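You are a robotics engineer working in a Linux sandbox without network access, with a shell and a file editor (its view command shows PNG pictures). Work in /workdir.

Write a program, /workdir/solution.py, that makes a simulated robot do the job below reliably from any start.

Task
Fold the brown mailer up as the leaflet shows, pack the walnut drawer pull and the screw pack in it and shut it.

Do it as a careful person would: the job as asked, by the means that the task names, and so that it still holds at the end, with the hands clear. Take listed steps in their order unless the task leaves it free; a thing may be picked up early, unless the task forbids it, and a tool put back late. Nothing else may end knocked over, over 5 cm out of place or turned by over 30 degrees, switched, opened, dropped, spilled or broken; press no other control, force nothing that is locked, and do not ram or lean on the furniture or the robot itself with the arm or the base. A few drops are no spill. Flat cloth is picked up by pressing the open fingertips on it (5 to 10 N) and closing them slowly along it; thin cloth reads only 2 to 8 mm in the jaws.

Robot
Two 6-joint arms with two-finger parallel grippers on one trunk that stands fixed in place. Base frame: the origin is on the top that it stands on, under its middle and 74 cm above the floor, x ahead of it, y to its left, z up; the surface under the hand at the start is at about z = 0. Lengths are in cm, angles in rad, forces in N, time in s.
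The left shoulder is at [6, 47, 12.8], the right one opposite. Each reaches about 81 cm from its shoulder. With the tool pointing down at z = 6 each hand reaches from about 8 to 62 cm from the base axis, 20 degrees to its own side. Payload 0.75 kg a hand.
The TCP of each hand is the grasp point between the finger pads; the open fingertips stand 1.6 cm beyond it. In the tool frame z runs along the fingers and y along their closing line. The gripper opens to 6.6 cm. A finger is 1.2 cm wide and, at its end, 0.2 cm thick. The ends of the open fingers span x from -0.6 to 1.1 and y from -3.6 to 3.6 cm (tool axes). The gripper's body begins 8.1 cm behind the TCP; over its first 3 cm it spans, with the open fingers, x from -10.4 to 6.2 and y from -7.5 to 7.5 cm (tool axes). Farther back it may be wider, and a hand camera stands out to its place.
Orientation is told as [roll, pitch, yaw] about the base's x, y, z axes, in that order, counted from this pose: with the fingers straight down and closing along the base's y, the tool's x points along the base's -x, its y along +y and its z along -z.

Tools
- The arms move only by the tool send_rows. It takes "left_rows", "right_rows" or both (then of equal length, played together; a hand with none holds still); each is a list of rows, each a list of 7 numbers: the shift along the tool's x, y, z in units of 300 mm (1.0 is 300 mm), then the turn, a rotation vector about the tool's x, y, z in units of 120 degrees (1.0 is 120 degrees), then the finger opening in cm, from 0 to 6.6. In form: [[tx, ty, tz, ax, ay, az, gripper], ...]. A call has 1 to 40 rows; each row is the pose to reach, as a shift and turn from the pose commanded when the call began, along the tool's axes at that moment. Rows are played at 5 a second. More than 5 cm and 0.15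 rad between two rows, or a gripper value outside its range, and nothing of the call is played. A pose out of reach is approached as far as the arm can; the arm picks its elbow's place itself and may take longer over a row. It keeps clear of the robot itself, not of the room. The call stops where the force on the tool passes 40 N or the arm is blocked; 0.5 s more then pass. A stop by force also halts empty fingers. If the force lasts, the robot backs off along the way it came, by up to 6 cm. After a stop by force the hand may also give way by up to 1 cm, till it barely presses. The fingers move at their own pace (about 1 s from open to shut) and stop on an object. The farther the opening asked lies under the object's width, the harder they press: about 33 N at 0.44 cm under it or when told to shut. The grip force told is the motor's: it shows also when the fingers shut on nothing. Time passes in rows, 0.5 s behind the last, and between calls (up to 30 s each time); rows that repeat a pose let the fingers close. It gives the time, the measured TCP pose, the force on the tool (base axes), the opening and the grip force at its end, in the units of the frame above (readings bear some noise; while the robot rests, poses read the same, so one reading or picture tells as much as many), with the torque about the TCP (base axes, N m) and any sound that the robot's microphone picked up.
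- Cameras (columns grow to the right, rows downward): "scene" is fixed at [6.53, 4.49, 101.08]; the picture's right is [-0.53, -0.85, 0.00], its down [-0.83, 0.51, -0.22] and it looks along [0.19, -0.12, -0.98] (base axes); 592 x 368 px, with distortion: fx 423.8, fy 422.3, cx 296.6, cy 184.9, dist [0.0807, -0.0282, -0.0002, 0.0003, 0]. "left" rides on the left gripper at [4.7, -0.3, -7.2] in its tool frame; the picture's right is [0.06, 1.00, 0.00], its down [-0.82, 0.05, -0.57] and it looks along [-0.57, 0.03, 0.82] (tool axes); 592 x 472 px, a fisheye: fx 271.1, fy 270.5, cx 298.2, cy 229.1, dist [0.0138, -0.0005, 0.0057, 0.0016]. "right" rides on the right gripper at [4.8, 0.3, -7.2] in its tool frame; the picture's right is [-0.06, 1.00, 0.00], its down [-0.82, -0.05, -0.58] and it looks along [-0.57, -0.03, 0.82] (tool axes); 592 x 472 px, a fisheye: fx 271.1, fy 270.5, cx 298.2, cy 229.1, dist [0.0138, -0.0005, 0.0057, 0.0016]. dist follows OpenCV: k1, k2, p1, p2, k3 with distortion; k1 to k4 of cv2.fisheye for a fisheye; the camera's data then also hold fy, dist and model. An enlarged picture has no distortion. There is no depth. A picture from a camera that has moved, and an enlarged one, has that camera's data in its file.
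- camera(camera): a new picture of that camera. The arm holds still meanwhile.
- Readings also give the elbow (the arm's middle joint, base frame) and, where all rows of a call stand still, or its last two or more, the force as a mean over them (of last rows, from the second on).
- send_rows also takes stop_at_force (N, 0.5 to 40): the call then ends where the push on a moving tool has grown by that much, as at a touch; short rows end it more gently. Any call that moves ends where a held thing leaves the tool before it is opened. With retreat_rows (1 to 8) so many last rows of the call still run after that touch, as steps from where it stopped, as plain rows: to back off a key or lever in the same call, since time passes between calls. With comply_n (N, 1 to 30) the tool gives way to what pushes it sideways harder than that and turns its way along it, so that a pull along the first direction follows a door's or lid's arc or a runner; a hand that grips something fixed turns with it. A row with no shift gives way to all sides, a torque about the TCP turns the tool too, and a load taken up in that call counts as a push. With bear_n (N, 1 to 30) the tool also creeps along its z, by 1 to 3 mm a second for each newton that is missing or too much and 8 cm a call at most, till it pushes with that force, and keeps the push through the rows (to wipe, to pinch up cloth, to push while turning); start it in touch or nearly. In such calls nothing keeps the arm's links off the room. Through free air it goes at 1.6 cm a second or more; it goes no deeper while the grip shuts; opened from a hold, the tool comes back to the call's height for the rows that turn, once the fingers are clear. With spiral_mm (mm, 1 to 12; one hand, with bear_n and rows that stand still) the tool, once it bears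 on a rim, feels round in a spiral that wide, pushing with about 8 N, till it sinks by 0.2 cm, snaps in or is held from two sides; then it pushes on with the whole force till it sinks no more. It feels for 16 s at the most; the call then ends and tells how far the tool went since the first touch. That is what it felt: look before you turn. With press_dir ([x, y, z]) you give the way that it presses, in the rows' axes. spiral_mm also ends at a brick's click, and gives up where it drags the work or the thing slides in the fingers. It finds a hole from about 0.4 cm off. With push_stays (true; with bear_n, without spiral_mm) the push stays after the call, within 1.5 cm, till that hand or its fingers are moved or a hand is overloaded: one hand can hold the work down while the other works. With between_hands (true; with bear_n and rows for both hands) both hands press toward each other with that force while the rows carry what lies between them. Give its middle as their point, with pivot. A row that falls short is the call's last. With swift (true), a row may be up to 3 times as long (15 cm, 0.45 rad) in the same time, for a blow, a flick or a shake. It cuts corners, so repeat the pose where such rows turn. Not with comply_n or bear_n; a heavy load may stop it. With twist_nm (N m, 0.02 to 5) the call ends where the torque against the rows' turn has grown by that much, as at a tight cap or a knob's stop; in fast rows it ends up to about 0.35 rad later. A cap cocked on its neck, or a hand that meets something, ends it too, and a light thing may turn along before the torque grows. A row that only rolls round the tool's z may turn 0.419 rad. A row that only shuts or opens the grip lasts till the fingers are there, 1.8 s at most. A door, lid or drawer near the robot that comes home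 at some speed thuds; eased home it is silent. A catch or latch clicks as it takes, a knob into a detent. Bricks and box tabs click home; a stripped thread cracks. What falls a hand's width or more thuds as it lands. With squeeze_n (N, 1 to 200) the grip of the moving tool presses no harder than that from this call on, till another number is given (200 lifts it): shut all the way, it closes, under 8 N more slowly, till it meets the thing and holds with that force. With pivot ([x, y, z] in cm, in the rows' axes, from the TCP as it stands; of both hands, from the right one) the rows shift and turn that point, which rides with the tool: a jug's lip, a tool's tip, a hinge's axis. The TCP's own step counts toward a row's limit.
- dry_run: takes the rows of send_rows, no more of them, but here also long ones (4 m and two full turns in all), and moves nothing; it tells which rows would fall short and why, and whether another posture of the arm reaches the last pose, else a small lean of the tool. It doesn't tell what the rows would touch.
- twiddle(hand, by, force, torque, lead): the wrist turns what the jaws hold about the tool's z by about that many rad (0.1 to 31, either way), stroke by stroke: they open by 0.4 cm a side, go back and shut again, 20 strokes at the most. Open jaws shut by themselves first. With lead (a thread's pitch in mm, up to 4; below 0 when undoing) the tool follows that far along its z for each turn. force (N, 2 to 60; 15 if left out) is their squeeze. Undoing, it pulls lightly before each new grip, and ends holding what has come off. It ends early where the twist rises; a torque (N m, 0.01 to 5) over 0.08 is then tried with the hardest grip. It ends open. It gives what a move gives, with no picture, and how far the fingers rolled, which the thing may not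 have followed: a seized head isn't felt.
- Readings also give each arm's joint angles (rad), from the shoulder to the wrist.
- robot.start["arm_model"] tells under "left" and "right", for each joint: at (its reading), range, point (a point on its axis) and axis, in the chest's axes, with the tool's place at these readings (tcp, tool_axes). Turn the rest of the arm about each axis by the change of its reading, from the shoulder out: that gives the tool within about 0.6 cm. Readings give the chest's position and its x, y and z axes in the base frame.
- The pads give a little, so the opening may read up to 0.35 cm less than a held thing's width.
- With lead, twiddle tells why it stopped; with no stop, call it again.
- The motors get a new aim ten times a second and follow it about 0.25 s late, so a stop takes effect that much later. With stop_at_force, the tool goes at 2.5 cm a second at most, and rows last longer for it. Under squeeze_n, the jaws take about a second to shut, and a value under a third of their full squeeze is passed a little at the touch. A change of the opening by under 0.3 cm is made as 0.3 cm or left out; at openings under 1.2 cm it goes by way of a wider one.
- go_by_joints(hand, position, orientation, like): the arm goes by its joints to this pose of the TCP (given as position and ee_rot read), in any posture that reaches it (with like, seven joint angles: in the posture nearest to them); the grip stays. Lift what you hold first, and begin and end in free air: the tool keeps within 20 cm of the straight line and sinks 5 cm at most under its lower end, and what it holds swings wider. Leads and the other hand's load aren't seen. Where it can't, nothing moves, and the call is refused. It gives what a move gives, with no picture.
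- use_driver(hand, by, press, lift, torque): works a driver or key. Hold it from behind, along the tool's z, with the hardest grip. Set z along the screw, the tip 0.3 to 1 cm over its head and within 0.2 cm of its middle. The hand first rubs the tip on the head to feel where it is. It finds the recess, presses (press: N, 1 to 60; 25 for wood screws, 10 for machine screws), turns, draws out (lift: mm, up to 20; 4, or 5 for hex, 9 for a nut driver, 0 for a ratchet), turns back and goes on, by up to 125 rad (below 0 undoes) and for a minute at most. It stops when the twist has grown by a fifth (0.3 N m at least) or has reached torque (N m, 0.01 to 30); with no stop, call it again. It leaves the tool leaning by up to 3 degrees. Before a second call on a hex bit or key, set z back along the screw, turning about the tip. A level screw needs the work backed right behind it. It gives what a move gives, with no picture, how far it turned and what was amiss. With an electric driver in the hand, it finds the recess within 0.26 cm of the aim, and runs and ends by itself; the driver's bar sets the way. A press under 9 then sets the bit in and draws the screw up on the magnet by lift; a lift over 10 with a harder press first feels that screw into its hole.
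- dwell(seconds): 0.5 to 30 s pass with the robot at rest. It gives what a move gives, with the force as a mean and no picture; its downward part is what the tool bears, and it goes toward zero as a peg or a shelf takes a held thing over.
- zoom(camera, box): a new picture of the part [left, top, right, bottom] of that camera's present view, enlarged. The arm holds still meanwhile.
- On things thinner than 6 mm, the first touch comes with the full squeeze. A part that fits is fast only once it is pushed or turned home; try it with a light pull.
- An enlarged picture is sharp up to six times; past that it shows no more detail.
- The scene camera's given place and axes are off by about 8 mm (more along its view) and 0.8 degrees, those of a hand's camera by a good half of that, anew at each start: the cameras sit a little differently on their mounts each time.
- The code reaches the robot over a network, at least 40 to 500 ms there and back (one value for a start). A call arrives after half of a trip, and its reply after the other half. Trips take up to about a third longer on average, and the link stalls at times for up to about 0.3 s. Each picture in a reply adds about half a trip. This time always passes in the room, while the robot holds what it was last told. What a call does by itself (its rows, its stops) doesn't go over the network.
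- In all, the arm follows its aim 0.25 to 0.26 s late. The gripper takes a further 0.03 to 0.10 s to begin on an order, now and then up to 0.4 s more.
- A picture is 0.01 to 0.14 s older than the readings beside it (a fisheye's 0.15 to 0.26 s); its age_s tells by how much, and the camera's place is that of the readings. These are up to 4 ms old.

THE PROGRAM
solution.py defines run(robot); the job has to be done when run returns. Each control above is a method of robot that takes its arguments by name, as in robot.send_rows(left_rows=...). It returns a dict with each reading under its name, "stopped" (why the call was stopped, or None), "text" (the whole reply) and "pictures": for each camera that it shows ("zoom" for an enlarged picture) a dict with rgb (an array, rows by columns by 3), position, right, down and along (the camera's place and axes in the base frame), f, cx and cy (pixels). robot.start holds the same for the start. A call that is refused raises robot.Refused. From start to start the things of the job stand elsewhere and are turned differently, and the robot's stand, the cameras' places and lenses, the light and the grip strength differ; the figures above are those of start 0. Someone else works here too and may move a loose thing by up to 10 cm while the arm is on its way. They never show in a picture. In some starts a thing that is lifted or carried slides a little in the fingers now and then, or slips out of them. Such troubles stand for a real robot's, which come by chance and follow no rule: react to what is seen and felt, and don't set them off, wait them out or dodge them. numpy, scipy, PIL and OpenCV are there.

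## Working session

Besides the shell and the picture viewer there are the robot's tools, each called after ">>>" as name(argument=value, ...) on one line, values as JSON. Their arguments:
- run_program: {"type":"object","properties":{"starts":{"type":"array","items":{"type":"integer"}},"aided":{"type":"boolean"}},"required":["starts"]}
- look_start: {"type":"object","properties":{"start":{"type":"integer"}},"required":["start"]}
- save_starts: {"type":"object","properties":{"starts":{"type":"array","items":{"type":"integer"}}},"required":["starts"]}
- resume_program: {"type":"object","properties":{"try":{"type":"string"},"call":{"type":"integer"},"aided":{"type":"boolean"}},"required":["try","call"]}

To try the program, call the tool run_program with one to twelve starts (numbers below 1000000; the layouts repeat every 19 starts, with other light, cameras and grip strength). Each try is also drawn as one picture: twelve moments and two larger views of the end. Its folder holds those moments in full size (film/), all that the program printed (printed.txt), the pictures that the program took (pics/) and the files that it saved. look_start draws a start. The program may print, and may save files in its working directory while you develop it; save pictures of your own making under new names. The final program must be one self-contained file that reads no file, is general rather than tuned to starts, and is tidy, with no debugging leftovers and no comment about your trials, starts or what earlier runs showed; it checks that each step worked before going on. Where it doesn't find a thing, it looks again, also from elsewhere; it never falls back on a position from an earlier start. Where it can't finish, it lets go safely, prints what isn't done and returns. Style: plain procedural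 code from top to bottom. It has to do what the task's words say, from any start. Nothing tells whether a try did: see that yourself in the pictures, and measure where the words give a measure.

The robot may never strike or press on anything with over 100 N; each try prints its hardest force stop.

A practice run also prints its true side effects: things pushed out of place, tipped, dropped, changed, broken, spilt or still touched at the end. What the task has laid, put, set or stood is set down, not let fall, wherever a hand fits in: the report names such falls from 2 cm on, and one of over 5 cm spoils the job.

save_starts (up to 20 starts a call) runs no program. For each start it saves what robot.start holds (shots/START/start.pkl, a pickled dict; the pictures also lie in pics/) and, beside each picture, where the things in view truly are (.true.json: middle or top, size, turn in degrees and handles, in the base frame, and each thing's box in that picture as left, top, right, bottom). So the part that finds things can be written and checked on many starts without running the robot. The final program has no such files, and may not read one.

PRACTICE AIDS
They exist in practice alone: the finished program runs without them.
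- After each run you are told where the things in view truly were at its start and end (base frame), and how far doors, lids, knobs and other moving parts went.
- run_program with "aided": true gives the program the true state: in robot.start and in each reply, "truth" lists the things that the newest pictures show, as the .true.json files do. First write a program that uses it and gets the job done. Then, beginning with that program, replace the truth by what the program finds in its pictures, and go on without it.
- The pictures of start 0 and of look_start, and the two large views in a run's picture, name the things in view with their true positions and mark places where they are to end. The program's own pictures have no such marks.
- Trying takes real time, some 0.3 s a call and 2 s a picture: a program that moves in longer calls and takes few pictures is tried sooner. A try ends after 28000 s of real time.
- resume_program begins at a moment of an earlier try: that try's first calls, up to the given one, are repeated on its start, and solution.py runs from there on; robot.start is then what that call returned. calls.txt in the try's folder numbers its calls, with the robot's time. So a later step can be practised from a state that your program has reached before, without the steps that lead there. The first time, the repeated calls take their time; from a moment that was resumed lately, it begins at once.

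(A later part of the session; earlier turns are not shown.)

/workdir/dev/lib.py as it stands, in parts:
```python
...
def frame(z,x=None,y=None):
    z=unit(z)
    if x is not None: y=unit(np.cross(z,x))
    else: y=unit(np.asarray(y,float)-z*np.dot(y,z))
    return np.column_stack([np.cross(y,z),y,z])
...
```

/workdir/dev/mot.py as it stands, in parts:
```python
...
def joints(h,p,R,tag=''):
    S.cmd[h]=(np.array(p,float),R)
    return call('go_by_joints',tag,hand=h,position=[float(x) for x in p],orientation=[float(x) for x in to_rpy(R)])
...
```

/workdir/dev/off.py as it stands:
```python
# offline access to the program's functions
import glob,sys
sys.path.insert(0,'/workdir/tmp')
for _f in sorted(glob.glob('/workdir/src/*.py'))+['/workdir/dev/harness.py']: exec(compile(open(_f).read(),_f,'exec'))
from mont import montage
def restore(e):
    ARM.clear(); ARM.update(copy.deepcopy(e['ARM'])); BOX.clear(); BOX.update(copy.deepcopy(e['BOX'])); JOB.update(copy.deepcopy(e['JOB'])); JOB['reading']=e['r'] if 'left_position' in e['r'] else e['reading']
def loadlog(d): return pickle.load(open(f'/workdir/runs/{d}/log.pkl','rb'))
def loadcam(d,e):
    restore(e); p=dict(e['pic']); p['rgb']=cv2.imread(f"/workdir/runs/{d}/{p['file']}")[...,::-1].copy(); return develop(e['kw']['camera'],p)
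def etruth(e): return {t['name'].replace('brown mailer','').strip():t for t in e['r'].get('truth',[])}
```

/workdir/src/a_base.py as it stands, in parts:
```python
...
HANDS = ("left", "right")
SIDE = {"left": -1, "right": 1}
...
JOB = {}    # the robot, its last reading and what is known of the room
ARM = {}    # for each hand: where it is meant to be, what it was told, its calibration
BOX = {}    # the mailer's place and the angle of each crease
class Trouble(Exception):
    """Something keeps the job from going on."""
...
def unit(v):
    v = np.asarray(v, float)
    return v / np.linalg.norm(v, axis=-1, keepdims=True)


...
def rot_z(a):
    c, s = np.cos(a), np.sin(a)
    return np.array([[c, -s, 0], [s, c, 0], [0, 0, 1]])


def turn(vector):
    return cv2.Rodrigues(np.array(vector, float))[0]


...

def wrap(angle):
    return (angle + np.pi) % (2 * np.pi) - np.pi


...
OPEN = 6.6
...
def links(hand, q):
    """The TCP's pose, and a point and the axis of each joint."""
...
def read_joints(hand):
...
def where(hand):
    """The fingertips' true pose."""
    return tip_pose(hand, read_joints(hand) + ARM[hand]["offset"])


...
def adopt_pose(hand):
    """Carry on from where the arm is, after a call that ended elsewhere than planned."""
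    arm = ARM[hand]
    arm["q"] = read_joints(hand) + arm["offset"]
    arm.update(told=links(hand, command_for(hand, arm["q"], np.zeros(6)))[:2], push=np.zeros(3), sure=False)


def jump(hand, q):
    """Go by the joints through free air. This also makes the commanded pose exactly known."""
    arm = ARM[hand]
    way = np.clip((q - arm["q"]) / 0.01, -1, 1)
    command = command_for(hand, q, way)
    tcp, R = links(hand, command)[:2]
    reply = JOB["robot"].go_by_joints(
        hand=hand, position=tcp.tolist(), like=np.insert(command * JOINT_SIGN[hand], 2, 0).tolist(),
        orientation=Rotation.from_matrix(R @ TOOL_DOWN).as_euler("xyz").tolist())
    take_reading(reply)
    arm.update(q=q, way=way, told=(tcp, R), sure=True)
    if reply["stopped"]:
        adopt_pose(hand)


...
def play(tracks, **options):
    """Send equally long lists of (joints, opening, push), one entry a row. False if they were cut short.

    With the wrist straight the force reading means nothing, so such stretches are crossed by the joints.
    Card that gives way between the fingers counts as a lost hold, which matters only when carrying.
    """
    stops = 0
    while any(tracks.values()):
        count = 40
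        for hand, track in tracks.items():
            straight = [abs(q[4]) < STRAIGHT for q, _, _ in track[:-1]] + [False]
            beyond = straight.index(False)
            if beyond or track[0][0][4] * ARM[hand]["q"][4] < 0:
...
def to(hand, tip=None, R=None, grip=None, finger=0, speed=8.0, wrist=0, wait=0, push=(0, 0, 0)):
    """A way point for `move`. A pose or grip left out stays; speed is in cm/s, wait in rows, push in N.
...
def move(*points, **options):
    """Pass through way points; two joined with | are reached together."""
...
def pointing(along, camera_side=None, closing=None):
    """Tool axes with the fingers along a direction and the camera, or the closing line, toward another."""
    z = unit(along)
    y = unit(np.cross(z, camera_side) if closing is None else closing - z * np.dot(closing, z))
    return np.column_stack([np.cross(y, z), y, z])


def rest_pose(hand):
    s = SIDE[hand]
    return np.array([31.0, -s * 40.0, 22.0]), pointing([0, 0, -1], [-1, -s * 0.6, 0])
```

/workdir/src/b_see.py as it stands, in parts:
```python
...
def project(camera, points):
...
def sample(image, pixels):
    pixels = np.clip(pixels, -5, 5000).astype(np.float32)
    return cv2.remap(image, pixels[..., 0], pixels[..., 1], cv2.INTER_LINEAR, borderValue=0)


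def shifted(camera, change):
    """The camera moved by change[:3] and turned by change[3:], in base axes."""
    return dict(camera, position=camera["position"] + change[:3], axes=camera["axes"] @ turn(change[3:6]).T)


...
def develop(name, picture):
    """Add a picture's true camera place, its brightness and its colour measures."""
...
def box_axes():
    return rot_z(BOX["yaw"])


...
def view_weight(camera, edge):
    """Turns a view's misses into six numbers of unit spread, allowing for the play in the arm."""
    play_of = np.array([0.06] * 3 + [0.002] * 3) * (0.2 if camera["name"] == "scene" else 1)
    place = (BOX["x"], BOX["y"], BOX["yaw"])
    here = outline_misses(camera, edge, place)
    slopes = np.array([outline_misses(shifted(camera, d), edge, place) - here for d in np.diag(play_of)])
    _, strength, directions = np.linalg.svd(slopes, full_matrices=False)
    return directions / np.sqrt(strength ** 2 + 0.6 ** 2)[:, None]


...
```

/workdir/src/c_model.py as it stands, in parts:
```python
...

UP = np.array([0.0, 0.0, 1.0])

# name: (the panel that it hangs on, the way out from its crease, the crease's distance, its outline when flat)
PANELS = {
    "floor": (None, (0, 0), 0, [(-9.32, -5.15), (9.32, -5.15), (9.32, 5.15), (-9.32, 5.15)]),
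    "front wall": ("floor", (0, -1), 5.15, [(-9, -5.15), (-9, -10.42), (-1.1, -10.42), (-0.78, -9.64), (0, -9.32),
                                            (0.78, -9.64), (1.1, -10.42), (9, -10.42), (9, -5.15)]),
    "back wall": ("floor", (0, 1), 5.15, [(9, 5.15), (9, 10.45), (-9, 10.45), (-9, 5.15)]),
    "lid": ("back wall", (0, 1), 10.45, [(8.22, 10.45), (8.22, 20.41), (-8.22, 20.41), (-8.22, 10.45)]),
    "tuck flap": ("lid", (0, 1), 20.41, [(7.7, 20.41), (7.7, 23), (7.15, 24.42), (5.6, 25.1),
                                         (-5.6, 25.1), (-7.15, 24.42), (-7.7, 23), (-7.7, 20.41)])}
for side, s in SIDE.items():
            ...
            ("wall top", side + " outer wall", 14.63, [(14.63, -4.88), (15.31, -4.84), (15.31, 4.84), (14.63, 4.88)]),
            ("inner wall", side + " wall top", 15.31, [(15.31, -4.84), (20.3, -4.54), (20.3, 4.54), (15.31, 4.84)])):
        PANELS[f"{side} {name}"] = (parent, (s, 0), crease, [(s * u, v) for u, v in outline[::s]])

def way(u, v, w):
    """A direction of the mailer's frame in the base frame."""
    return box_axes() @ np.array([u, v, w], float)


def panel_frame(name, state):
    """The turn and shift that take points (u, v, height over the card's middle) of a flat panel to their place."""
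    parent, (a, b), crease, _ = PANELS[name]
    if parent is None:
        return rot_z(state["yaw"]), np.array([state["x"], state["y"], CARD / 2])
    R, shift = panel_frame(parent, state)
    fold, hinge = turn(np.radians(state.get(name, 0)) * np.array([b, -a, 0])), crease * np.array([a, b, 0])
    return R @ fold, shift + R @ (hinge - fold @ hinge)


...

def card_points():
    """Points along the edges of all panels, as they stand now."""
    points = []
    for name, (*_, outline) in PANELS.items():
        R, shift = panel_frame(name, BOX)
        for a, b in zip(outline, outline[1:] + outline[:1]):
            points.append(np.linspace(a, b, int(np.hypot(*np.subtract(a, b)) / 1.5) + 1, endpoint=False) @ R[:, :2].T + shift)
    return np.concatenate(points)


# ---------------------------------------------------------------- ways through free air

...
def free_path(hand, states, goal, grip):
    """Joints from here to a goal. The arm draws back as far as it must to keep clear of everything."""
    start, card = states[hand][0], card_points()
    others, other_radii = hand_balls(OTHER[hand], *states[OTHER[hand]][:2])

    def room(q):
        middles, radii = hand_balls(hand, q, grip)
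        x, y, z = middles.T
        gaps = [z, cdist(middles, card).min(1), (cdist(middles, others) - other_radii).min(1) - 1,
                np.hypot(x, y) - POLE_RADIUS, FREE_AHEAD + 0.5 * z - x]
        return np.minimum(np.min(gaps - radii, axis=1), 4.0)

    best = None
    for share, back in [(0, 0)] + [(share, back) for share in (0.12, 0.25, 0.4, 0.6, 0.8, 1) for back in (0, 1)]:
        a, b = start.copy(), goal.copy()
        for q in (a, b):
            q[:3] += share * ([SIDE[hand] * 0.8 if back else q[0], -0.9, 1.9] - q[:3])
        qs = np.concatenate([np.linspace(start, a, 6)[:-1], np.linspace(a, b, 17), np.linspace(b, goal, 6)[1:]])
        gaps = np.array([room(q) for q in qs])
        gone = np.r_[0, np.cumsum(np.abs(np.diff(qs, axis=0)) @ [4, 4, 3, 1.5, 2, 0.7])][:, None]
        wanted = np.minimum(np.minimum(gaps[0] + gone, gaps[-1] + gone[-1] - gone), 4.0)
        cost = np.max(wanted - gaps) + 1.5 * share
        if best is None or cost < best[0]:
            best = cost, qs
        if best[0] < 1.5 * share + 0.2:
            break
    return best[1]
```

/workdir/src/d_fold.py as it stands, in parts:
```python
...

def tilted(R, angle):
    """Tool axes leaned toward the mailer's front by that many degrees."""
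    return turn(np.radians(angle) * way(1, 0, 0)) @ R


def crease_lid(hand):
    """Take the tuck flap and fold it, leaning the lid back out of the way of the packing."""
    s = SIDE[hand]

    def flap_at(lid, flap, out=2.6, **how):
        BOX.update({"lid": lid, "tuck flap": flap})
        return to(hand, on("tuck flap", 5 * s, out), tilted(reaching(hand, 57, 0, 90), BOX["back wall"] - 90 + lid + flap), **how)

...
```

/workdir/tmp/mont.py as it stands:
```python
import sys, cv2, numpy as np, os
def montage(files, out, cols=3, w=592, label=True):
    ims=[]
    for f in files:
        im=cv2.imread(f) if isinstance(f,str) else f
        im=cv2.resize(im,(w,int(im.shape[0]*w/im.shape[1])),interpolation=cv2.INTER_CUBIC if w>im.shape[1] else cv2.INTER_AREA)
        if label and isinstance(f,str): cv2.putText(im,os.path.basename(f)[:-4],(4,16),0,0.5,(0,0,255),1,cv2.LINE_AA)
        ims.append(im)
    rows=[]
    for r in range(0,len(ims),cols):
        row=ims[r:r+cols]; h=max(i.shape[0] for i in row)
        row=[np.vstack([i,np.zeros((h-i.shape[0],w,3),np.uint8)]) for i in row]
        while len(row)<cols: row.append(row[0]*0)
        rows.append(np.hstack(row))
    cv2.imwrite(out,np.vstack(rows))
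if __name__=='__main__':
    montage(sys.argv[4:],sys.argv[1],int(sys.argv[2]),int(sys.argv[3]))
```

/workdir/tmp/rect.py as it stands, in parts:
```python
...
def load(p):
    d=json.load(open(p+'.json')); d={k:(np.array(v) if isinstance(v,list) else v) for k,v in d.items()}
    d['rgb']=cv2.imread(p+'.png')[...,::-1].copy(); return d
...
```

View /workdir/tmp/a.png

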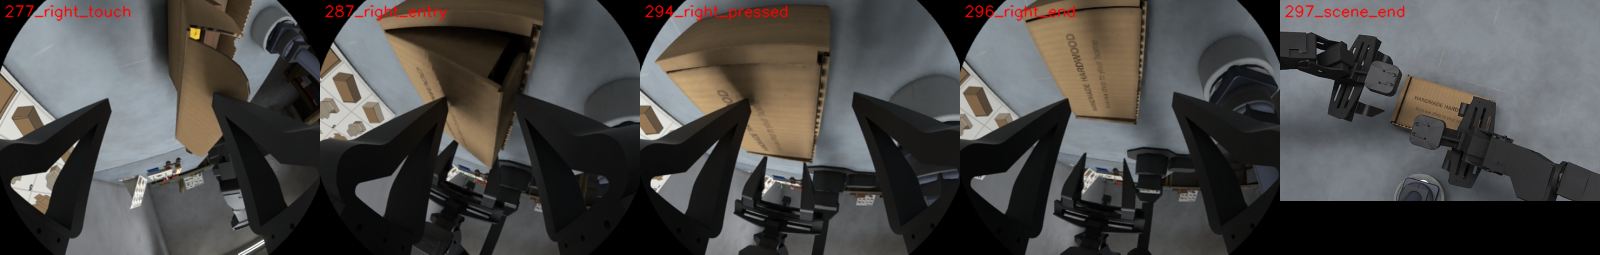

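```bash
cd /workdir; mkdir -p bak; cp -r src bak/src_aided_$(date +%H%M); ls shots/0 shots/0/pics; python3 - <<'E'
import pickle,numpy as np,json,glob
np.set_printoptions(precision=2,suppress=True)
for k in range(19):
    s=pickle.load(open(f'/workdir/shots/{k}/start.pkl','rb')); p=s['pictures']['scene']
    T={}
    for f in glob.glob(f'/workdir/shots/{k}/pics/*true.json'):
        j=json.load(open(f)); j=j['things'] if isinstance(j,dict) else j
        for t in j: T[t['name']]=t
    g=lambda n:(T[n]['centre'][:2],T[n].get('yaw')) if n in T else None
    print(k,np.array(p['position']).round(0),np.array(p['along']),round(p['f']),g('mailer leaflet'),g('brown mailer'),g('walnut drawer pull'),g('screw pack'))
print(T.get('mailer leaflet'))
E
python3 tmp/mont.py tmp/a.png 5 320 $(for k in $(seq 0 18); do ls shots/$k/pics/*scene.png; done)
```

```text
shots/0:
pics
start.pkl

shots/0/pics:
000_left.json
000_left.png
000_left.true.json
000_right.json
000_right.png
000_right.true.json
000_scene.json
000_scene.png
000_scene.true.json
0 [  7.   4. 101.] [ 0.19 -0.12 -0.98] 424 ([61.5, 10.1], -86.0) ([22.3, 5.4], -62.0) ([18.9, -28.0], -86.0) ([40.0, -21.4], 174.0)
1 [ 12.  18. 104.] [ 0.17 -0.23 -0.96] 454 None ([25.0, -3.6], -59.0) ([21.8, -32.5], -1.0) ([45.5, -14.9], -134.0)
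2 [-1.  9. 96.] [ 0.23 -0.18 -0.96] 359 ([64.4, 1.0], -90.0) ([16.6, 8.7], -100.0) ([24.1, -24.7], 158.0) ([24.8, -33.3], 63.0)
3 [ 36.  -5. 110.] [-0.15  0.12 -0.98] 450 None ([23.6, 1.2], 66.0) ([20.6, 32.7], 167.0) ([26.6, 24.1], 159.0)
4 [-16. -15. 141.] [ 0.27  0.06 -0.96] 484 None ([16.3, 5.6], -88.0) ([13.6, -30.7], 19.0) ([27.6, -24.3], 20.0)
5 [-14. -49.  83.] [ 0.35  0.48 -0.81] 462 ([53.3, 15.3], -89.0) ([18.2, 7.7], -105.0) ([16.1, -28.4], -128.0) ([27.0, -25.2], -168.0)
6 [  6. -68.  85.] [ 0.16  0.61 -0.78] 465 None ([19.9, -1.8], -90.0) ([16.3, -34.6], -28.0) ([28.7, -25.0], -129.0)
7 [  3. -16.  99.] [ 0.25  0.07 -0.97] 359 ([61.2, 6.6], -93.0) ([22.4, 2.1], -79.0) ([21.8, -26.9], -45.0) ([35.0, -23.5], -108.0)
8 [  6.  17. 110.] [ 0.23 -0.23 -0.94] 415 None ([26.9, -0.2], -51.0) ([39.9, -33.7], -151.0) ([16.4, -33.7], -50.0)
9 [  5.  -5. 108.] [ 0.23 -0.01 -0.97] 322 None ([16.2, -2.4], -113.0) ([24.9, -28.2], -40.0) ([42.5, -19.7], 66.0)
10 [-1. 22. 94.] [ 0.29 -0.25 -0.92] 373 ([60.8, 3.7], -99.0) ([16.7, 6.9], -123.0) ([23.3, -21.9], -78.0) ([39.7, -21.3], 174.0)
11 [ 12.   5. 111.] [ 0.17 -0.09 -0.98] 416 None ([31.1, -0.8], -116.0) ([11.6, -23.5], -98.0) ([42.6, -31.2], 95.0)
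12 [ 2. 17. 96.] [ 0.18 -0.23 -0.96] 376 ([61.5, 0.4], -88.0) ([16.2, 4.5], -67.0) ([20.3, -30.0], 114.0) ([37.6, -24.2], 110.0)
13 [ 37. -23.  98.] [-0.19  0.32 -0.93] 484 None ([15.7, -2.2], 79.0) ([34.1, 9.7], -40.0) ([11.0, 22.1], 71.0)
14 [ -1.  28. 107.] [ 0.15 -0.35 -0.93] 481 None ([16.7, 4.1], -116.0) ([14.0, -21.0], 13.0) ([10.5, -32.1], -152.0)
15 [-12.  12. 104.] [ 0.33 -0.07 -0.94] 484 ([58.0, 14.7], -101.0) ([17.6, 8.7], -105.0) ([5.9, -17.9], 28.0) ([23.3, -23.2], -115.0)
16 [  3.  -3. 104.] [ 0.24 -0.02 -0.97] 484 None ([17.1, 0.6], -81.0) ([29.5, -25.9], 80.0) ([37.2, -25.5], 67.0)
17 [  4. -38.  98.] [ 0.14  0.33 -0.93] 343 None ([14.0, -0.8], -98.0) ([19.1, -34.6], -156.0) ([30.0, -23.7], 63.0)
18 [-18.  11. 104.] [ 0.4  -0.04 -0.91] 447 None ([16.6, 3.1], -125.0) ([31.0, -29.9], -11.0) ([22.1, -22.1], 146.0)
None
```

View /workdir/tmp/a.png

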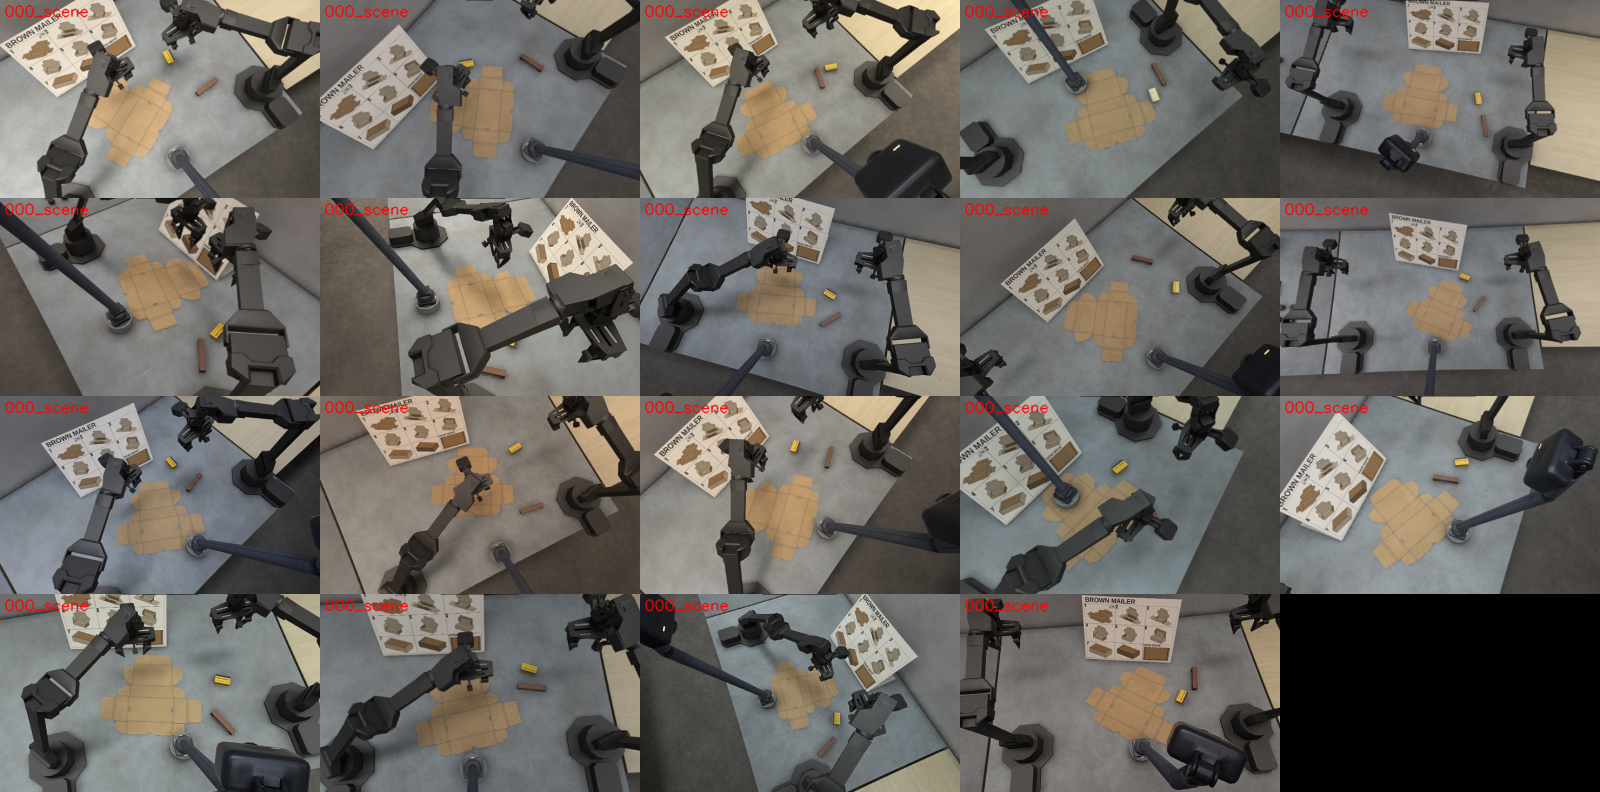

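```bash
cd /workdir; cat > tmp/an1.py <<'E'
exec(open('/workdir/dev/off.py').read())
def stat(c,P):
    px=project(c,np.array(P,float))[None]; h,w=c['light'].shape
    if not((px[...,0]>2)&(px[...,0]<w-2)&(px[...,1]>2)&(px[...,1]<h-2)).mean()>.3: return None
    v=np.array([sample(c[k],px)[0] for k in('light','warm','red')]); v=v[:,v[0]>1]
    return v
for k in range(19):
    s=pickle.load(open(f'/workdir/shots/{k}/start.pkl','rb')); T={}
    for f in glob.glob(f'/workdir/shots/{k}/pics/*true.json'):
        j=json.load(open(f)); j=j['things'] if isinstance(j,dict) else j
        for t in j: T[t['name']]=t
    JOB.update(reading=s,scene_error=np.zeros(6)); out=f'{k:2d}'
    for n in('scene','right'):
        for h in HANDS: ARM[h]=dict(offset=np.zeros(6),mount=np.zeros(6))
        c=develop(n,s['pictures'][n]); v=stat(c,[(x,y,0) for x in range(0,44,2) for y in range(-44,44,2)])
        if v is None: v=np.array([c[q][::8,::8].ravel() for q in('light','warm','red')])
        t=v[:,(v[0]>60)&(v[1]<.28)]; t=np.median(t,1); out+=f' | {n} table {t[0]:.0f} {t[1]:.2f} {t[2]:.2f}'
        j=json.load(open(f'/workdir/shots/{k}/pics/000_{n}.true.json')); j=j['things'] if isinstance(j,dict) else j
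        for th in j:
            if th['name'] in('walnut drawer pull','screw pack','brown mailer lid'):
                b=[int(x) for x in th['box']]; r=np.array([c[q][max(b[1],0):b[3]+1,max(b[0],0):b[2]+1].ravel() for q in('light','warm','red')])
                r=r[:,(r[1]-t[1]>.2)&(r[0]>25)]
                if r.shape[1]>10: w=r[1]-t[1]; out+=f"  {th['name'][-4:]} {np.median(r[0])/t[0]:.2f} {np.median(w):.2f} {np.median(r[2]-t[2]-.42*w):.2f}"
    print(out)
E
python3 tmp/an1.py; python3 - <<'E'
import cv2,numpy as np
ims=[]
for f in('runs/042_start7/p/271_right_down.png','runs/042_start7/p/283_right_bad.png','runs/042_start7/p/274_scene_packed.png'):
    im=cv2.imread('/workdir/'+f); im=cv2.copyMakeBorder(im,0,472-im.shape[0],0,592-im.shape[1],0); b,g,r=cv2.split(cv2.GaussianBlur(im.astype(np.float32),(0,0),.7)+3)
    w=np.log(r/b)+.1; h=np.log(r/g)+.05-.42*w
    G=lambda x:cv2.cvtColor(np.clip(x*255,0,255).astype(np.uint8),cv2.COLOR_GRAY2BGR)
    ims.append(np.hstack([im,G(w/1.2+.1),G(h*3+.5)]))
cv2.imwrite('/workdir/tmp/a.png',cv2.resize(np.vstack(ims),None,fx=.75,fy=.75,interpolation=cv2.INTER_AREA))
E
```

```text
 0 | scene table 156 0.02 -0.00  pull 0.72 0.43 0.09  pack 0.91 1.02 -0.23   lid 0.99 0.48 -0.01 | right table 149 -0.02 -0.04  pull 0.68 0.54 -0.11  pack 1.02 1.11 -0.26   lid 1.17 0.48 -0.00Traceback (most recent call last):
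  File "/workdir/tmp/an1.py", line 21, in <module>
    b=[int(x) for x in th['box']]; r=np.array([c[q][max(b[1],0):b[3]+1,max(b[0],0):b[2]+1].ravel() for q in('light','warm','red')])
                       ~~^^^^^^^
KeyError: 'box'
```

View /workdir/tmp/a.png

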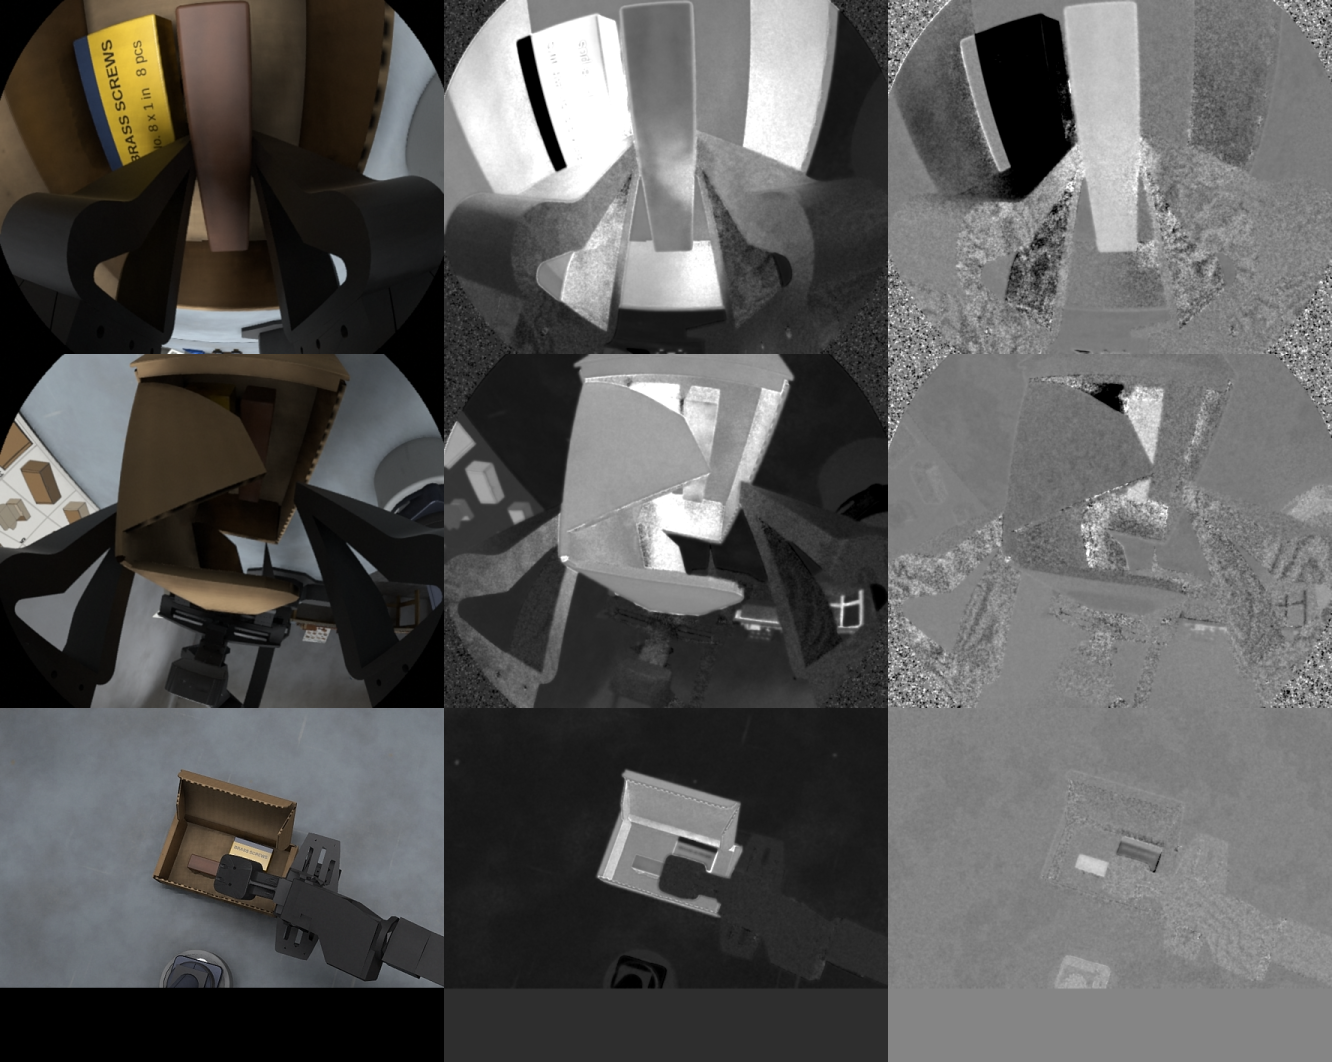

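```bash
cd /workdir; rm src/b_see.py; mv src/c_model.py src/b_model.py; python3 - <<'E'
s=open('src/a_base.py').read()
s=s[:s.index("def rest_pose")]
s=s.replace(", sure=False","").replace(", sure=True","")
s=s.replace('''def wrap(angle):''','''def climb(score, start, steps, halvings):
    """Change one number at a time for as long as the score grows, with ever smaller steps."""
    x, best = np.array(start, float), score(start)
    for size in 0.5 ** np.arange(halvings + 1):
        before = None
        while best != before:
            before = best
            for step in size * np.r_[np.diag(steps), -np.diag(steps)]:
                while (value := score(x + step)) > best:
                    x, best = x + step, value
    return best, x


def wrap(angle):''')
open('src/a_base.py','w').write(s)
s=open('src/b_model.py').read()
s=s.replace('''UP = np.array([0.0, 0.0, 1.0])
''','''UP = np.array([0.0, 0.0, 1.0])
CARD = 0.3
PLACE = ("x", "y", "yaw")
WORK_PLACE = (18.0, 0.0, -np.pi / 2)
''')
s=s.replace('''[(7.7, 20.41), (7.7, 23), (7.15, 24.42), (5.6, 25.1),
                                         (-5.6, 25.1), (-7.15, 24.42), (-7.7, 23), (-7.7, 20.41)]''','''[(7.7, 20.41), (7.7, 23), (7.44, 24.06), (6.66, 24.84), (5.6, 25.1),
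                                         (-5.6, 25.1), (-6.66, 24.84), (-7.44, 24.06), (-7.7, 23), (-7.7, 20.41)]''')
s=s.replace('''(20.3, -4.54), (20.3, 4.54), (15.31, 4.84)])):''','''(20.3, -4.54), (20.3, -1.03), (20.6, -0.75), (20.6, 0.75),
                                                       (20.3, 1.03), (20.3, 4.54), (15.31, 4.84)])):''')
s=s.replace('''def way(u, v, w):
    """A direction of the mailer's frame in the base frame."""
    return box_axes() @ np.array([u, v, w], float)
''','''def rim_of(outline):
    sides = zip(outline, outline[1:] + outline[:1])
    return np.concatenate([np.linspace(a, b, int(np.hypot(*np.subtract(a, b)) / 0.5) + 1, endpoint=False) for a, b in sides])


RIMS = [rim_of(outline) for *_, outline in PANELS.values()]
OWNER = np.repeat(np.arange(len(RIMS)), [len(rim) for rim in RIMS])                 # the panel of each rim point
NEXT = np.concatenate([np.roll(np.flatnonzero(OWNER == k), -1) for k in range(len(RIMS))])
PANEL_MAP = np.full((600, 600), -1, np.int16)                                       # the blank, in mm about its middle
for number, rim in enumerate(RIMS):
    cv2.fillPoly(PANEL_MAP, [np.round(10 * rim + 300).astype(np.int32)], number)


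def panel_at(flat_points):
    cells = np.clip(np.round(10 * flat_points + 300), 0, 599).astype(int)
    return PANEL_MAP[cells[:, 1], cells[:, 0]]


FLAT_RIM = np.concatenate(RIMS)
BEYOND = panel_at((FLAT_RIM + FLAT_RIM[NEXT]) / 2 + unit(FLAT_RIM[NEXT] - FLAT_RIM)[:, ::-1] * [0.12, -0.12])


def box_place():
    return np.array([BOX[key] for key in PLACE])


def placed(place):
    return BOX | dict(zip(PLACE, place))


def way(u, v, w):
    """A direction of the mailer's frame in the base frame."""
    return rot_z(BOX["yaw"]) @ np.array([u, v, w], float)


def at(u, v, w):
    """A point of the mailer's frame in the base frame."""
    return np.array([BOX["x"], BOX["y"], 0]) + way(u, v, w)
''')
a=s.index("def card_points"); b=s.index("# ---------------------------------------------------------------- ways")
s=s[:a]+'''def tilted(R, angle):
    """Tool axes leaned toward the mailer's front by that many degrees."""
    return turn(np.radians(angle) * way(1, 0, 0)) @ R


def card_points(state):
    """The rim points of all panels."""
    frames = [panel_frame(name, state) for name in PANELS]
    return np.concatenate([rim @ R[:, :2].T + shift for rim, (R, shift) in zip(RIMS, frames)])


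'''+s[b:]
s=s.replace("states[hand][0], card_points()","states[hand][0], card_points(BOX)[::3]").replace("state.get(name, 0)","state[name]")
open('src/b_model.py','w').write(s)
E
cat > src/c_see.py <<'E'
# ---------------------------------------------------------------- cameras

def project(camera, points):
    q = (points - camera["position"]) @ camera["axes"].T
    model, k = camera.get("model"), camera.get("dist")
    if model == "fisheye":
        r = np.hypot(q[..., 0], q[..., 1]) + 1e-9
        t = np.arctan2(r, q[..., 2])
        scale = t * (1 + k[0] * t ** 2 + k[1] * t ** 4 + k[2] * t ** 6 + k[3] * t ** 8) / r
    else:
        scale = 1 / np.maximum(q[..., 2], 1e-3)
        if model == "radial":
            r2 = np.minimum((q[..., 0] ** 2 + q[..., 1] ** 2) * scale ** 2, 1.5)
            scale = scale * (1 + k[0] * r2 + k[1] * r2 ** 2 + k[4] * r2 ** 3)
    return np.clip(np.stack([camera["cx"] + camera["f"] * scale * q[..., 0],
                             camera["cy"] + camera.get("fy", camera["f"]) * scale * q[..., 1]], -1), -9999, 9999)


def rays(camera, pixels):
    xy = (np.asarray(pixels, float) - [camera["cx"], camera["cy"]]) / [camera["f"], camera.get("fy", camera["f"])]
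    model, k = camera.get("model"), camera.get("dist")
    t = d = np.linalg.norm(xy, axis=-1, keepdims=True) + 1e-9
    for _ in range(8):
        if model == "fisheye":
            t = d / (1 + k[0] * t ** 2 + k[1] * t ** 4 + k[2] * t ** 6 + k[3] * t ** 8)
        elif model == "radial":
            t = d / (1 + k[0] * t ** 2 + k[1] * t ** 4 + k[4] * t ** 6)
    if model != "fisheye":
        t = np.arctan(t)
    return np.concatenate([xy / d * np.sin(t), np.cos(t)], -1) @ camera["axes"]


def sample(image, pixels):
    cells = pixels.astype(np.float32).reshape(-1, pixels.shape[-2], 2)
    return cv2.remap(image, cells, None, cv2.INTER_LINEAR, borderValue=0).reshape(pixels.shape[:-1])


def shifted(camera, change):
    """The camera moved by change[:3] and turned by change[3:], in base axes."""
    return dict(camera, position=camera["position"] + change[:3], axes=camera["axes"] @ turn(change[3:]).T)


def corrected(camera, errors):
    """A camera's true place, given the six errors of its mount and, on a hand, the six of the arm's joints."""
    place, axes = camera["given"]
    tcp, R = np.zeros(3), np.eye(3)
    if camera["name"] in HANDS:
        tcp, R = links(camera["name"], camera["joints"] + errors[6:])[:2]
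    return dict(camera, position=tcp + R @ (place + errors[:3]), axes=axes @ turn(errors[3:6]).T @ R.T)


def develop(name, picture):
    """Add a picture's true camera place, and its colours as measured against the bare table."""
    place, axes = np.array(picture["position"], float), np.array([picture["right"], picture["down"], picture["along"]])
    camera = dict(picture, name=name, given=(place, axes))
    if name in HANDS:
        tcp, R = links(name, read_joints(name))[:2]
        camera.update(joints=read_joints(name), given=(R.T @ (place - tcp), axes @ R))
    camera = corrected(camera, JOB["errors"][name])
    rgb = cv2.GaussianBlur(picture["rgb"].astype(np.float32), (0, 0), 0.7)
    table = project(camera, np.array([(x, y, 0) for x in range(-4, 44) for y in range(-44, 45)]))
    colours = np.column_stack([sample(channel, table) for channel in cv2.split(rgb)])
    grey = colours[(colours.min(1) > 45) & (colours[:, 0] < 1.3 * colours[:, 2])]
    if len(grey) > 50:
        JOB["table"][name] = np.median(grey[grey[:, 1] >= np.median(grey[:, 1])], axis=0)
    red, green, blue = cv2.split(rgb / JOB["table"].get(name, np.float32(130)))
    light, warm = (red + green + blue) / 3, np.log((red + 0.04) / (blue + 0.04))
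    card = ((warm > 0.27) & (light > 0.12)).astype(np.float32) - ((warm <= 0.27) & (light > 0.45))
    return dict(camera, light=light, warm=warm, tint=red - blue, card=card, hue=np.log((red + 0.04) / (green + 0.04)) - 0.42 * warm)


def look(name):
    return develop(name, JOB["robot"].camera(camera=name)["pictures"][name])


def look_closely(name, points):
    """An enlarged picture that holds these points."""
    camera = dict(JOB["cameras"][name], joints=read_joints(name) if name in HANDS else None)
    pixels, size = project(corrected(camera, JOB["errors"][name]), points), camera["rgb"].shape[1::-1]
    margin = 0.12 * np.ptp(pixels, axis=0).max()
    low = np.clip(pixels.min(0) - margin, 0, np.subtract(size, 60))
    high = np.clip(pixels.max(0) + margin, low + 60, size)
    return develop(name, JOB["robot"].zoom(camera=name, box=[int(x) for x in (*low, *high)])["pictures"]["zoom"])


# ---------------------------------------------------------------- the mailer in pictures

def silhouette(camera, points):
    mask = np.zeros(camera["card"].shape, np.float32)
    corners = np.round(8 * project(camera, points)).astype(np.int32)
    for k in range(len(PANELS)):
        cv2.fillPoly(mask, [corners[OWNER == k]], 1, shift=3)
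    return mask


def cover(cameras, state):
    """How much more card than table the pictures show where the mailer would be, in square cm."""
    points = card_points(state)
    return sum(np.vdot(silhouette(camera, points), camera["card"]) * pixel_size(camera) ** 2 for camera in cameras)


def pixel_size(camera):
    return np.linalg.norm(camera["position"] - [*WORK_PLACE[:2], 0]) / camera["f"]


def expected_edges(camera, state):
    """The stretches of rim and crease that a camera should see: their numbers, pixels, the way across
    them, their length in pixels, and whether they stand against the background (which is then ahead)."""
    points = card_points(state)
    middles, shown = (points + points[NEXT]) / 2, np.ones(len(points), bool)
    for k, name in enumerate(PANELS):
        R, shift = panel_frame(name, state)
        eye, flat = (camera["position"] - shift) @ R, (middles - shift) @ R
        behind = np.flatnonzero(flat[:, 2] * np.sign(eye[2]) < -0.1)
        crossing = flat[behind] + (eye - flat[behind]) * flat[behind, 2:] / (flat[behind, 2:] - eye[2])
        shown[behind[panel_at(crossing[:, :2]) == k]] = False
    folded = np.array([abs(state.get(name, 0)) > 25 for name in PANELS])
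    numbers = np.flatnonzero(shown & ((BEYOND < 0) | ((BEYOND < OWNER) & folded[OWNER])))
    first, last = project(camera, points[numbers]), project(camera, points[NEXT[numbers]])
    pixels, across = (first + last) / 2, unit((last - first)[:, ::-1] * [1, -1] + 1e-9)
    inner, outer = sample(silhouette(camera, points), np.array([pixels - 3 * across, pixels + 3 * across]))
    across[inner < outer] *= -1
    return numbers, pixels, across, np.linalg.norm(last - first, axis=1), np.minimum(inner, outer) < 0.5


def contrast(camera, pixels, across, outer, steps):
    """The picture's values across each edge, and its contrast over four pixels at each of the steps."""
    lines = pixels[:, None] + steps[:, None] * across[:, None]
    values = np.where(outer[:, None], sample(camera["tint"], lines), sample(camera["light"], lines))
    card = sample(camera["card"], lines)
    drop = (values[:, :-8] - values[:, 8:]) / (np.maximum(values[:, :-8], values[:, 8:]).clip(0) + 0.06)
    known = np.minimum(np.abs(card[:, :-8]), np.abs(card[:, 8:])) > 0.5
    return values, known, np.where(outer[:, None], drop, 1.6 * np.abs(drop)) * known * (card[:, :-8] > 0)


def agreement(cameras, state):
    """How well the pictures bear out a state of the mailer, by its cover and its edges."""
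    total = cover(cameras, state)
    for camera in cameras:
        _, pixels, across, lengths, outer = expected_edges(camera, state)
        _, known, strength = contrast(camera, pixels, across, outer, np.arange(-3, 3.1, 0.5))
        total += 2 * pixel_size(camera) * (lengths * known.any(1)) @ (np.clip(strength.max(1) / 0.4, 0, 1) - 0.5)
    return total


def find_edges(camera, reach):
    """Where the mailer's edges show, within `reach` pixels of where they are expected, and how many should."""
    numbers, pixels, across, lengths, outer = expected_edges(camera, BOX)
    steps = np.arange(-reach - 2, reach + 2.1, 0.5)
    values, known, strength = contrast(camera, pixels, across, outer, steps)
    best = strength.argmax(1)
    peak = (values[:, 3:-5] - values[:, 5:-3]) ** 2 * (np.abs(np.arange(strength.shape[1]) - best[:, None]) <= 5)
    points, normals = card_points(BOX)[numbers], np.array([panel_frame(name, BOX)[0][:, 2] for name in PANELS])
    face = project(camera, points + CARD / 2 * normals[OWNER[numbers]]) - project(camera, points)
    offset = peak @ steps[4:-4] / (peak.sum(1) + 1e-9) - outer * np.abs(np.sum(face * across, 1))
    good = (strength.max(1) > 0.3) & (best > 0) & (best < strength.shape[1] - 1) & (lengths > 0.1 / pixel_size(camera))
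    edges = numbers, pixels + offset[:, None] * across, across * np.where(outer, 1, 0.6)[:, None]
    return tuple(part[good] for part in edges), known[:, known.shape[1] // 2].sum()


def edge_misses(camera, edges, points):
    numbers, found, across = edges
    return np.sum((project(camera, (points[numbers] + points[NEXT[numbers]]) / 2) - found) * across, 1)


def fit_box(cameras, names):
    """Fit the mailer's place and the angles of these creases to pictures. False if they don't bear it out."""
    BOX.update(placed(climb(lambda place: agreement(cameras, placed(place)), box_place(), [0.6, 0.6, 0.05], 1)[1]))
    for name in names * 2:
        states = [BOX | {name: BOX[name] + change} for change in range(-120, 121, 3) if -50 < BOX[name] + change < 120]
        states = [state for state in states if card_points(state)[:, 2].min() > -0.6] or [BOX]
        BOX.update(max(states, key=lambda state: agreement(cameras, state) - 0.02 * abs(state[name] - BOX[name])))
    keys = PLACE + names
    spread = np.r_[1, 1, 0.1, [10] * len(names)]
    play_of = np.array([[(0.15 if camera["name"] in HANDS else 0.04) / pixel_size(camera)] for camera in cameras])
    for reach in (8, 5, 4):
        start, found = np.array([BOX[key] for key in keys]), [find_edges(camera, reach) for camera in cameras]

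        def misses(z):
            points = card_points(BOX | dict(zip(keys, start + spread * z[:len(keys)])))
            slips = play_of * z[len(keys):].reshape(-1, 2)
            return np.concatenate([2 * z] + [edge_misses(camera, edges, points) + edges[2] @ slip
                                             for camera, (edges, _), slip in zip(cameras, found, slips)])

        z = least_squares(misses, np.zeros(len(keys) + 2 * len(cameras)), loss="cauchy", f_scale=reach / 3, max_nfev=15).x
        BOX.update(zip(keys, start + spread * z[:len(keys)]))
    return np.sum(np.abs(misses(z)[len(z):]) < 1.5) > max(60, 0.45 * sum(count for _, count in found))


def find_box(cameras, turns):
    """Search the table for the mailer, trying that many headings."""
    starts = [box_place() + [0, 0, 2 * np.pi * k / turns] for k in range(turns)]
    tries = [climb(lambda place: cover(cameras, placed(place)), start, [4, 4, 0.25], 4) for start in starts]
    x, y, yaw = max(tries, key=lambda result: result[0])[1]
    BOX.update(x=x, y=y, yaw=wrap(yaw))


def lookout(hand, swing=0.0, **how):
    """The way point from which a hand's camera overlooks the work place."""
    s, spin = SIDE[hand], rot_z(-SIDE[hand] * np.radians(swing))
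    tip = [WORK_PLACE[0] + 3, 0, 0] + spin @ [0, -s * 19, 28]
    return to(hand, tip, spin @ pointing([0, s * 0.6, -1], [0, -s, 0]), OPEN, speed=20, wait=1, **how)


def idle_hands():
    return [hand for hand in HANDS if not ARM[hand]["pin"] and JOB["carrying"] != hand]


def inspect(*names):
    """Look at the mailer, from elsewhere if need be, and note its place and the angles of these creases."""
    believed = dict(BOX)
    for attempt, swing in enumerate((0, 0, -25, 20)):
        for hand in idle_hands():
            point = lookout(hand, swing, wrist=1)
            if np.linalg.norm(point[hand]["tip"] - where(hand)[0]) > 1:
                move(point)
        BOX.update(believed)
        if attempt:
            find_box([look(name) for name in ("scene", *idle_hands())], 12)
        if fit_box([look_closely(name, card_points(BOX)) for name in ("scene", *idle_hands())], names):
            return
    raise Trouble("the mailer is not to be made out")


# ---------------------------------------------------------------- calibration

def trace_blank(camera):
    """Follow the flat blank's edge in a picture whose camera is only roughly known. None if it doesn't fit."""
    points, change = card_points(BOX), np.zeros(6)
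    for reach in (32, 24, 16, 10, 6, 4, 4):
        edges, _ = find_edges(shifted(camera, change), reach)
        if len(edges[0]) < 50:
            return None
        firm = (1 + reach / 4) * np.repeat([0.3, 10], 3)
        change = least_squares(lambda c: np.r_[edge_misses(shifted(camera, c), edges, points), firm * c], change,
                               loss="soft_l1" if reach > 10 else "cauchy", f_scale=max(0.5, reach / 10), max_nfev=30).x
    close = np.abs(edge_misses(shifted(camera, change), edges, points)) < 1
    return tuple(part[close] for part in edges) if close.mean() > 0.7 else None


def view_weight(camera, edges):
    """Turns a view's misses into six numbers of unit spread, allowing for the play in the arm."""
    play_of = np.repeat([0.06, 0.002], 3) * (1 if camera["name"] in HANDS else 0.2)
    points = card_points(BOX)
    slopes = [edge_misses(shifted(camera, change), edges, points) - edge_misses(camera, edges, points) for change in np.diag(play_of)]
    _, strength, directions = np.linalg.svd(slopes, full_matrices=False)
    return directions / np.sqrt(strength ** 2 + 0.6 ** 2)[:, None]


def calibrate(surveys):
    """Solve for the errors of cameras and joints, and for the blank's place in each survey. False if they don't fit."""
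    of_hand = [0.4, 0.4, 0.4, 0.01, 0.01, 0.01, 0.015, 0.01, 0.01, 0.04, 0.04, 0.05]
    spread = np.r_[[1.0] * 3, [0.015] * 3, of_hand, of_hand, [5, 5, 0.2] * len(surveys)]

    def unpacked(z):
        x = z * spread
        places = [place + change for (place, _), change in zip(surveys, x[30:].reshape(-1, 3))]
        return {"scene": x[:6], "left": x[6:18], "right": x[18:30]}, places

    def misses(z):
        (errors, places), out = unpacked(z), [z]
        for place, (_, views) in zip(places, surveys):
            points = card_points(placed(place))
            out += [weight @ edge_misses(corrected(camera, errors[camera["name"]]), edges, points) for camera, edges, weight in views]
        return np.concatenate(out)

    z = least_squares(misses, np.zeros(len(spread)), loss="soft_l1", f_scale=2.0, max_nfev=25).x
    if np.mean(np.abs(misses(z)[len(z):])) > 2:
        return False
    JOB["errors"], places = unpacked(z)
    BOX.update(placed(places[-1]))
    for hand, arm in ARM.items():
        arm.update(q=arm["q"] + JOB["errors"][hand][6:] - arm["offset"], offset=JOB["errors"][hand][6:])
    return True


def survey():
    """Find the flat blank, then show it to every camera from several sides to calibrate them and the arms."""
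    for swing in (0, -25, 20):
        move(lookout("left", swing) | lookout("right", swing))
        overview = [look(name) for name in ("scene", *HANDS)]
        find_box(overview + overview[:1], 12)
        middle = np.clip(at(0, 5, 0), [19, -12, 0], [30, 12, 0])
        cameras = overview[1:] + [look_closely("scene", card_points(BOX))]
        for out, up, lean_in, lean_ahead, roll in ((15, 13, 0.1, 0.0, 0.0), (13, 10, 0.3, -0.4, 1.1), (9, 9, 0.65, 0.0, 0.2),
                                                   (13, 12, 0.3, 0.3, -1.1), (14, 8, 0.2, -0.35, -0.4)):
            point = {}
            for hand, s in SIDE.items():
                R = pointing([lean_ahead, s * lean_in, -1], [0, -s, 0]) @ rot_z(s * roll)
                point |= to(hand, middle + [0, -s * out, up], R, speed=18, wrist=1, wait=1)
            move(point)
            cameras += [look(hand) for hand in HANDS]
        views = [(camera, edges, view_weight(camera, edges)) for camera in cameras if (edges := trace_blank(camera))]
        surveys = JOB["surveys"] + [(box_place(), views)]
        if all(sum(camera["name"] == hand for camera, _, _ in views) >= 3 for hand in HANDS) and calibrate(surveys):
            JOB["surveys"] = surveys
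            return
    raise Trouble("the flat mailer is not to be made out")


E
```

```text
(no output)
```

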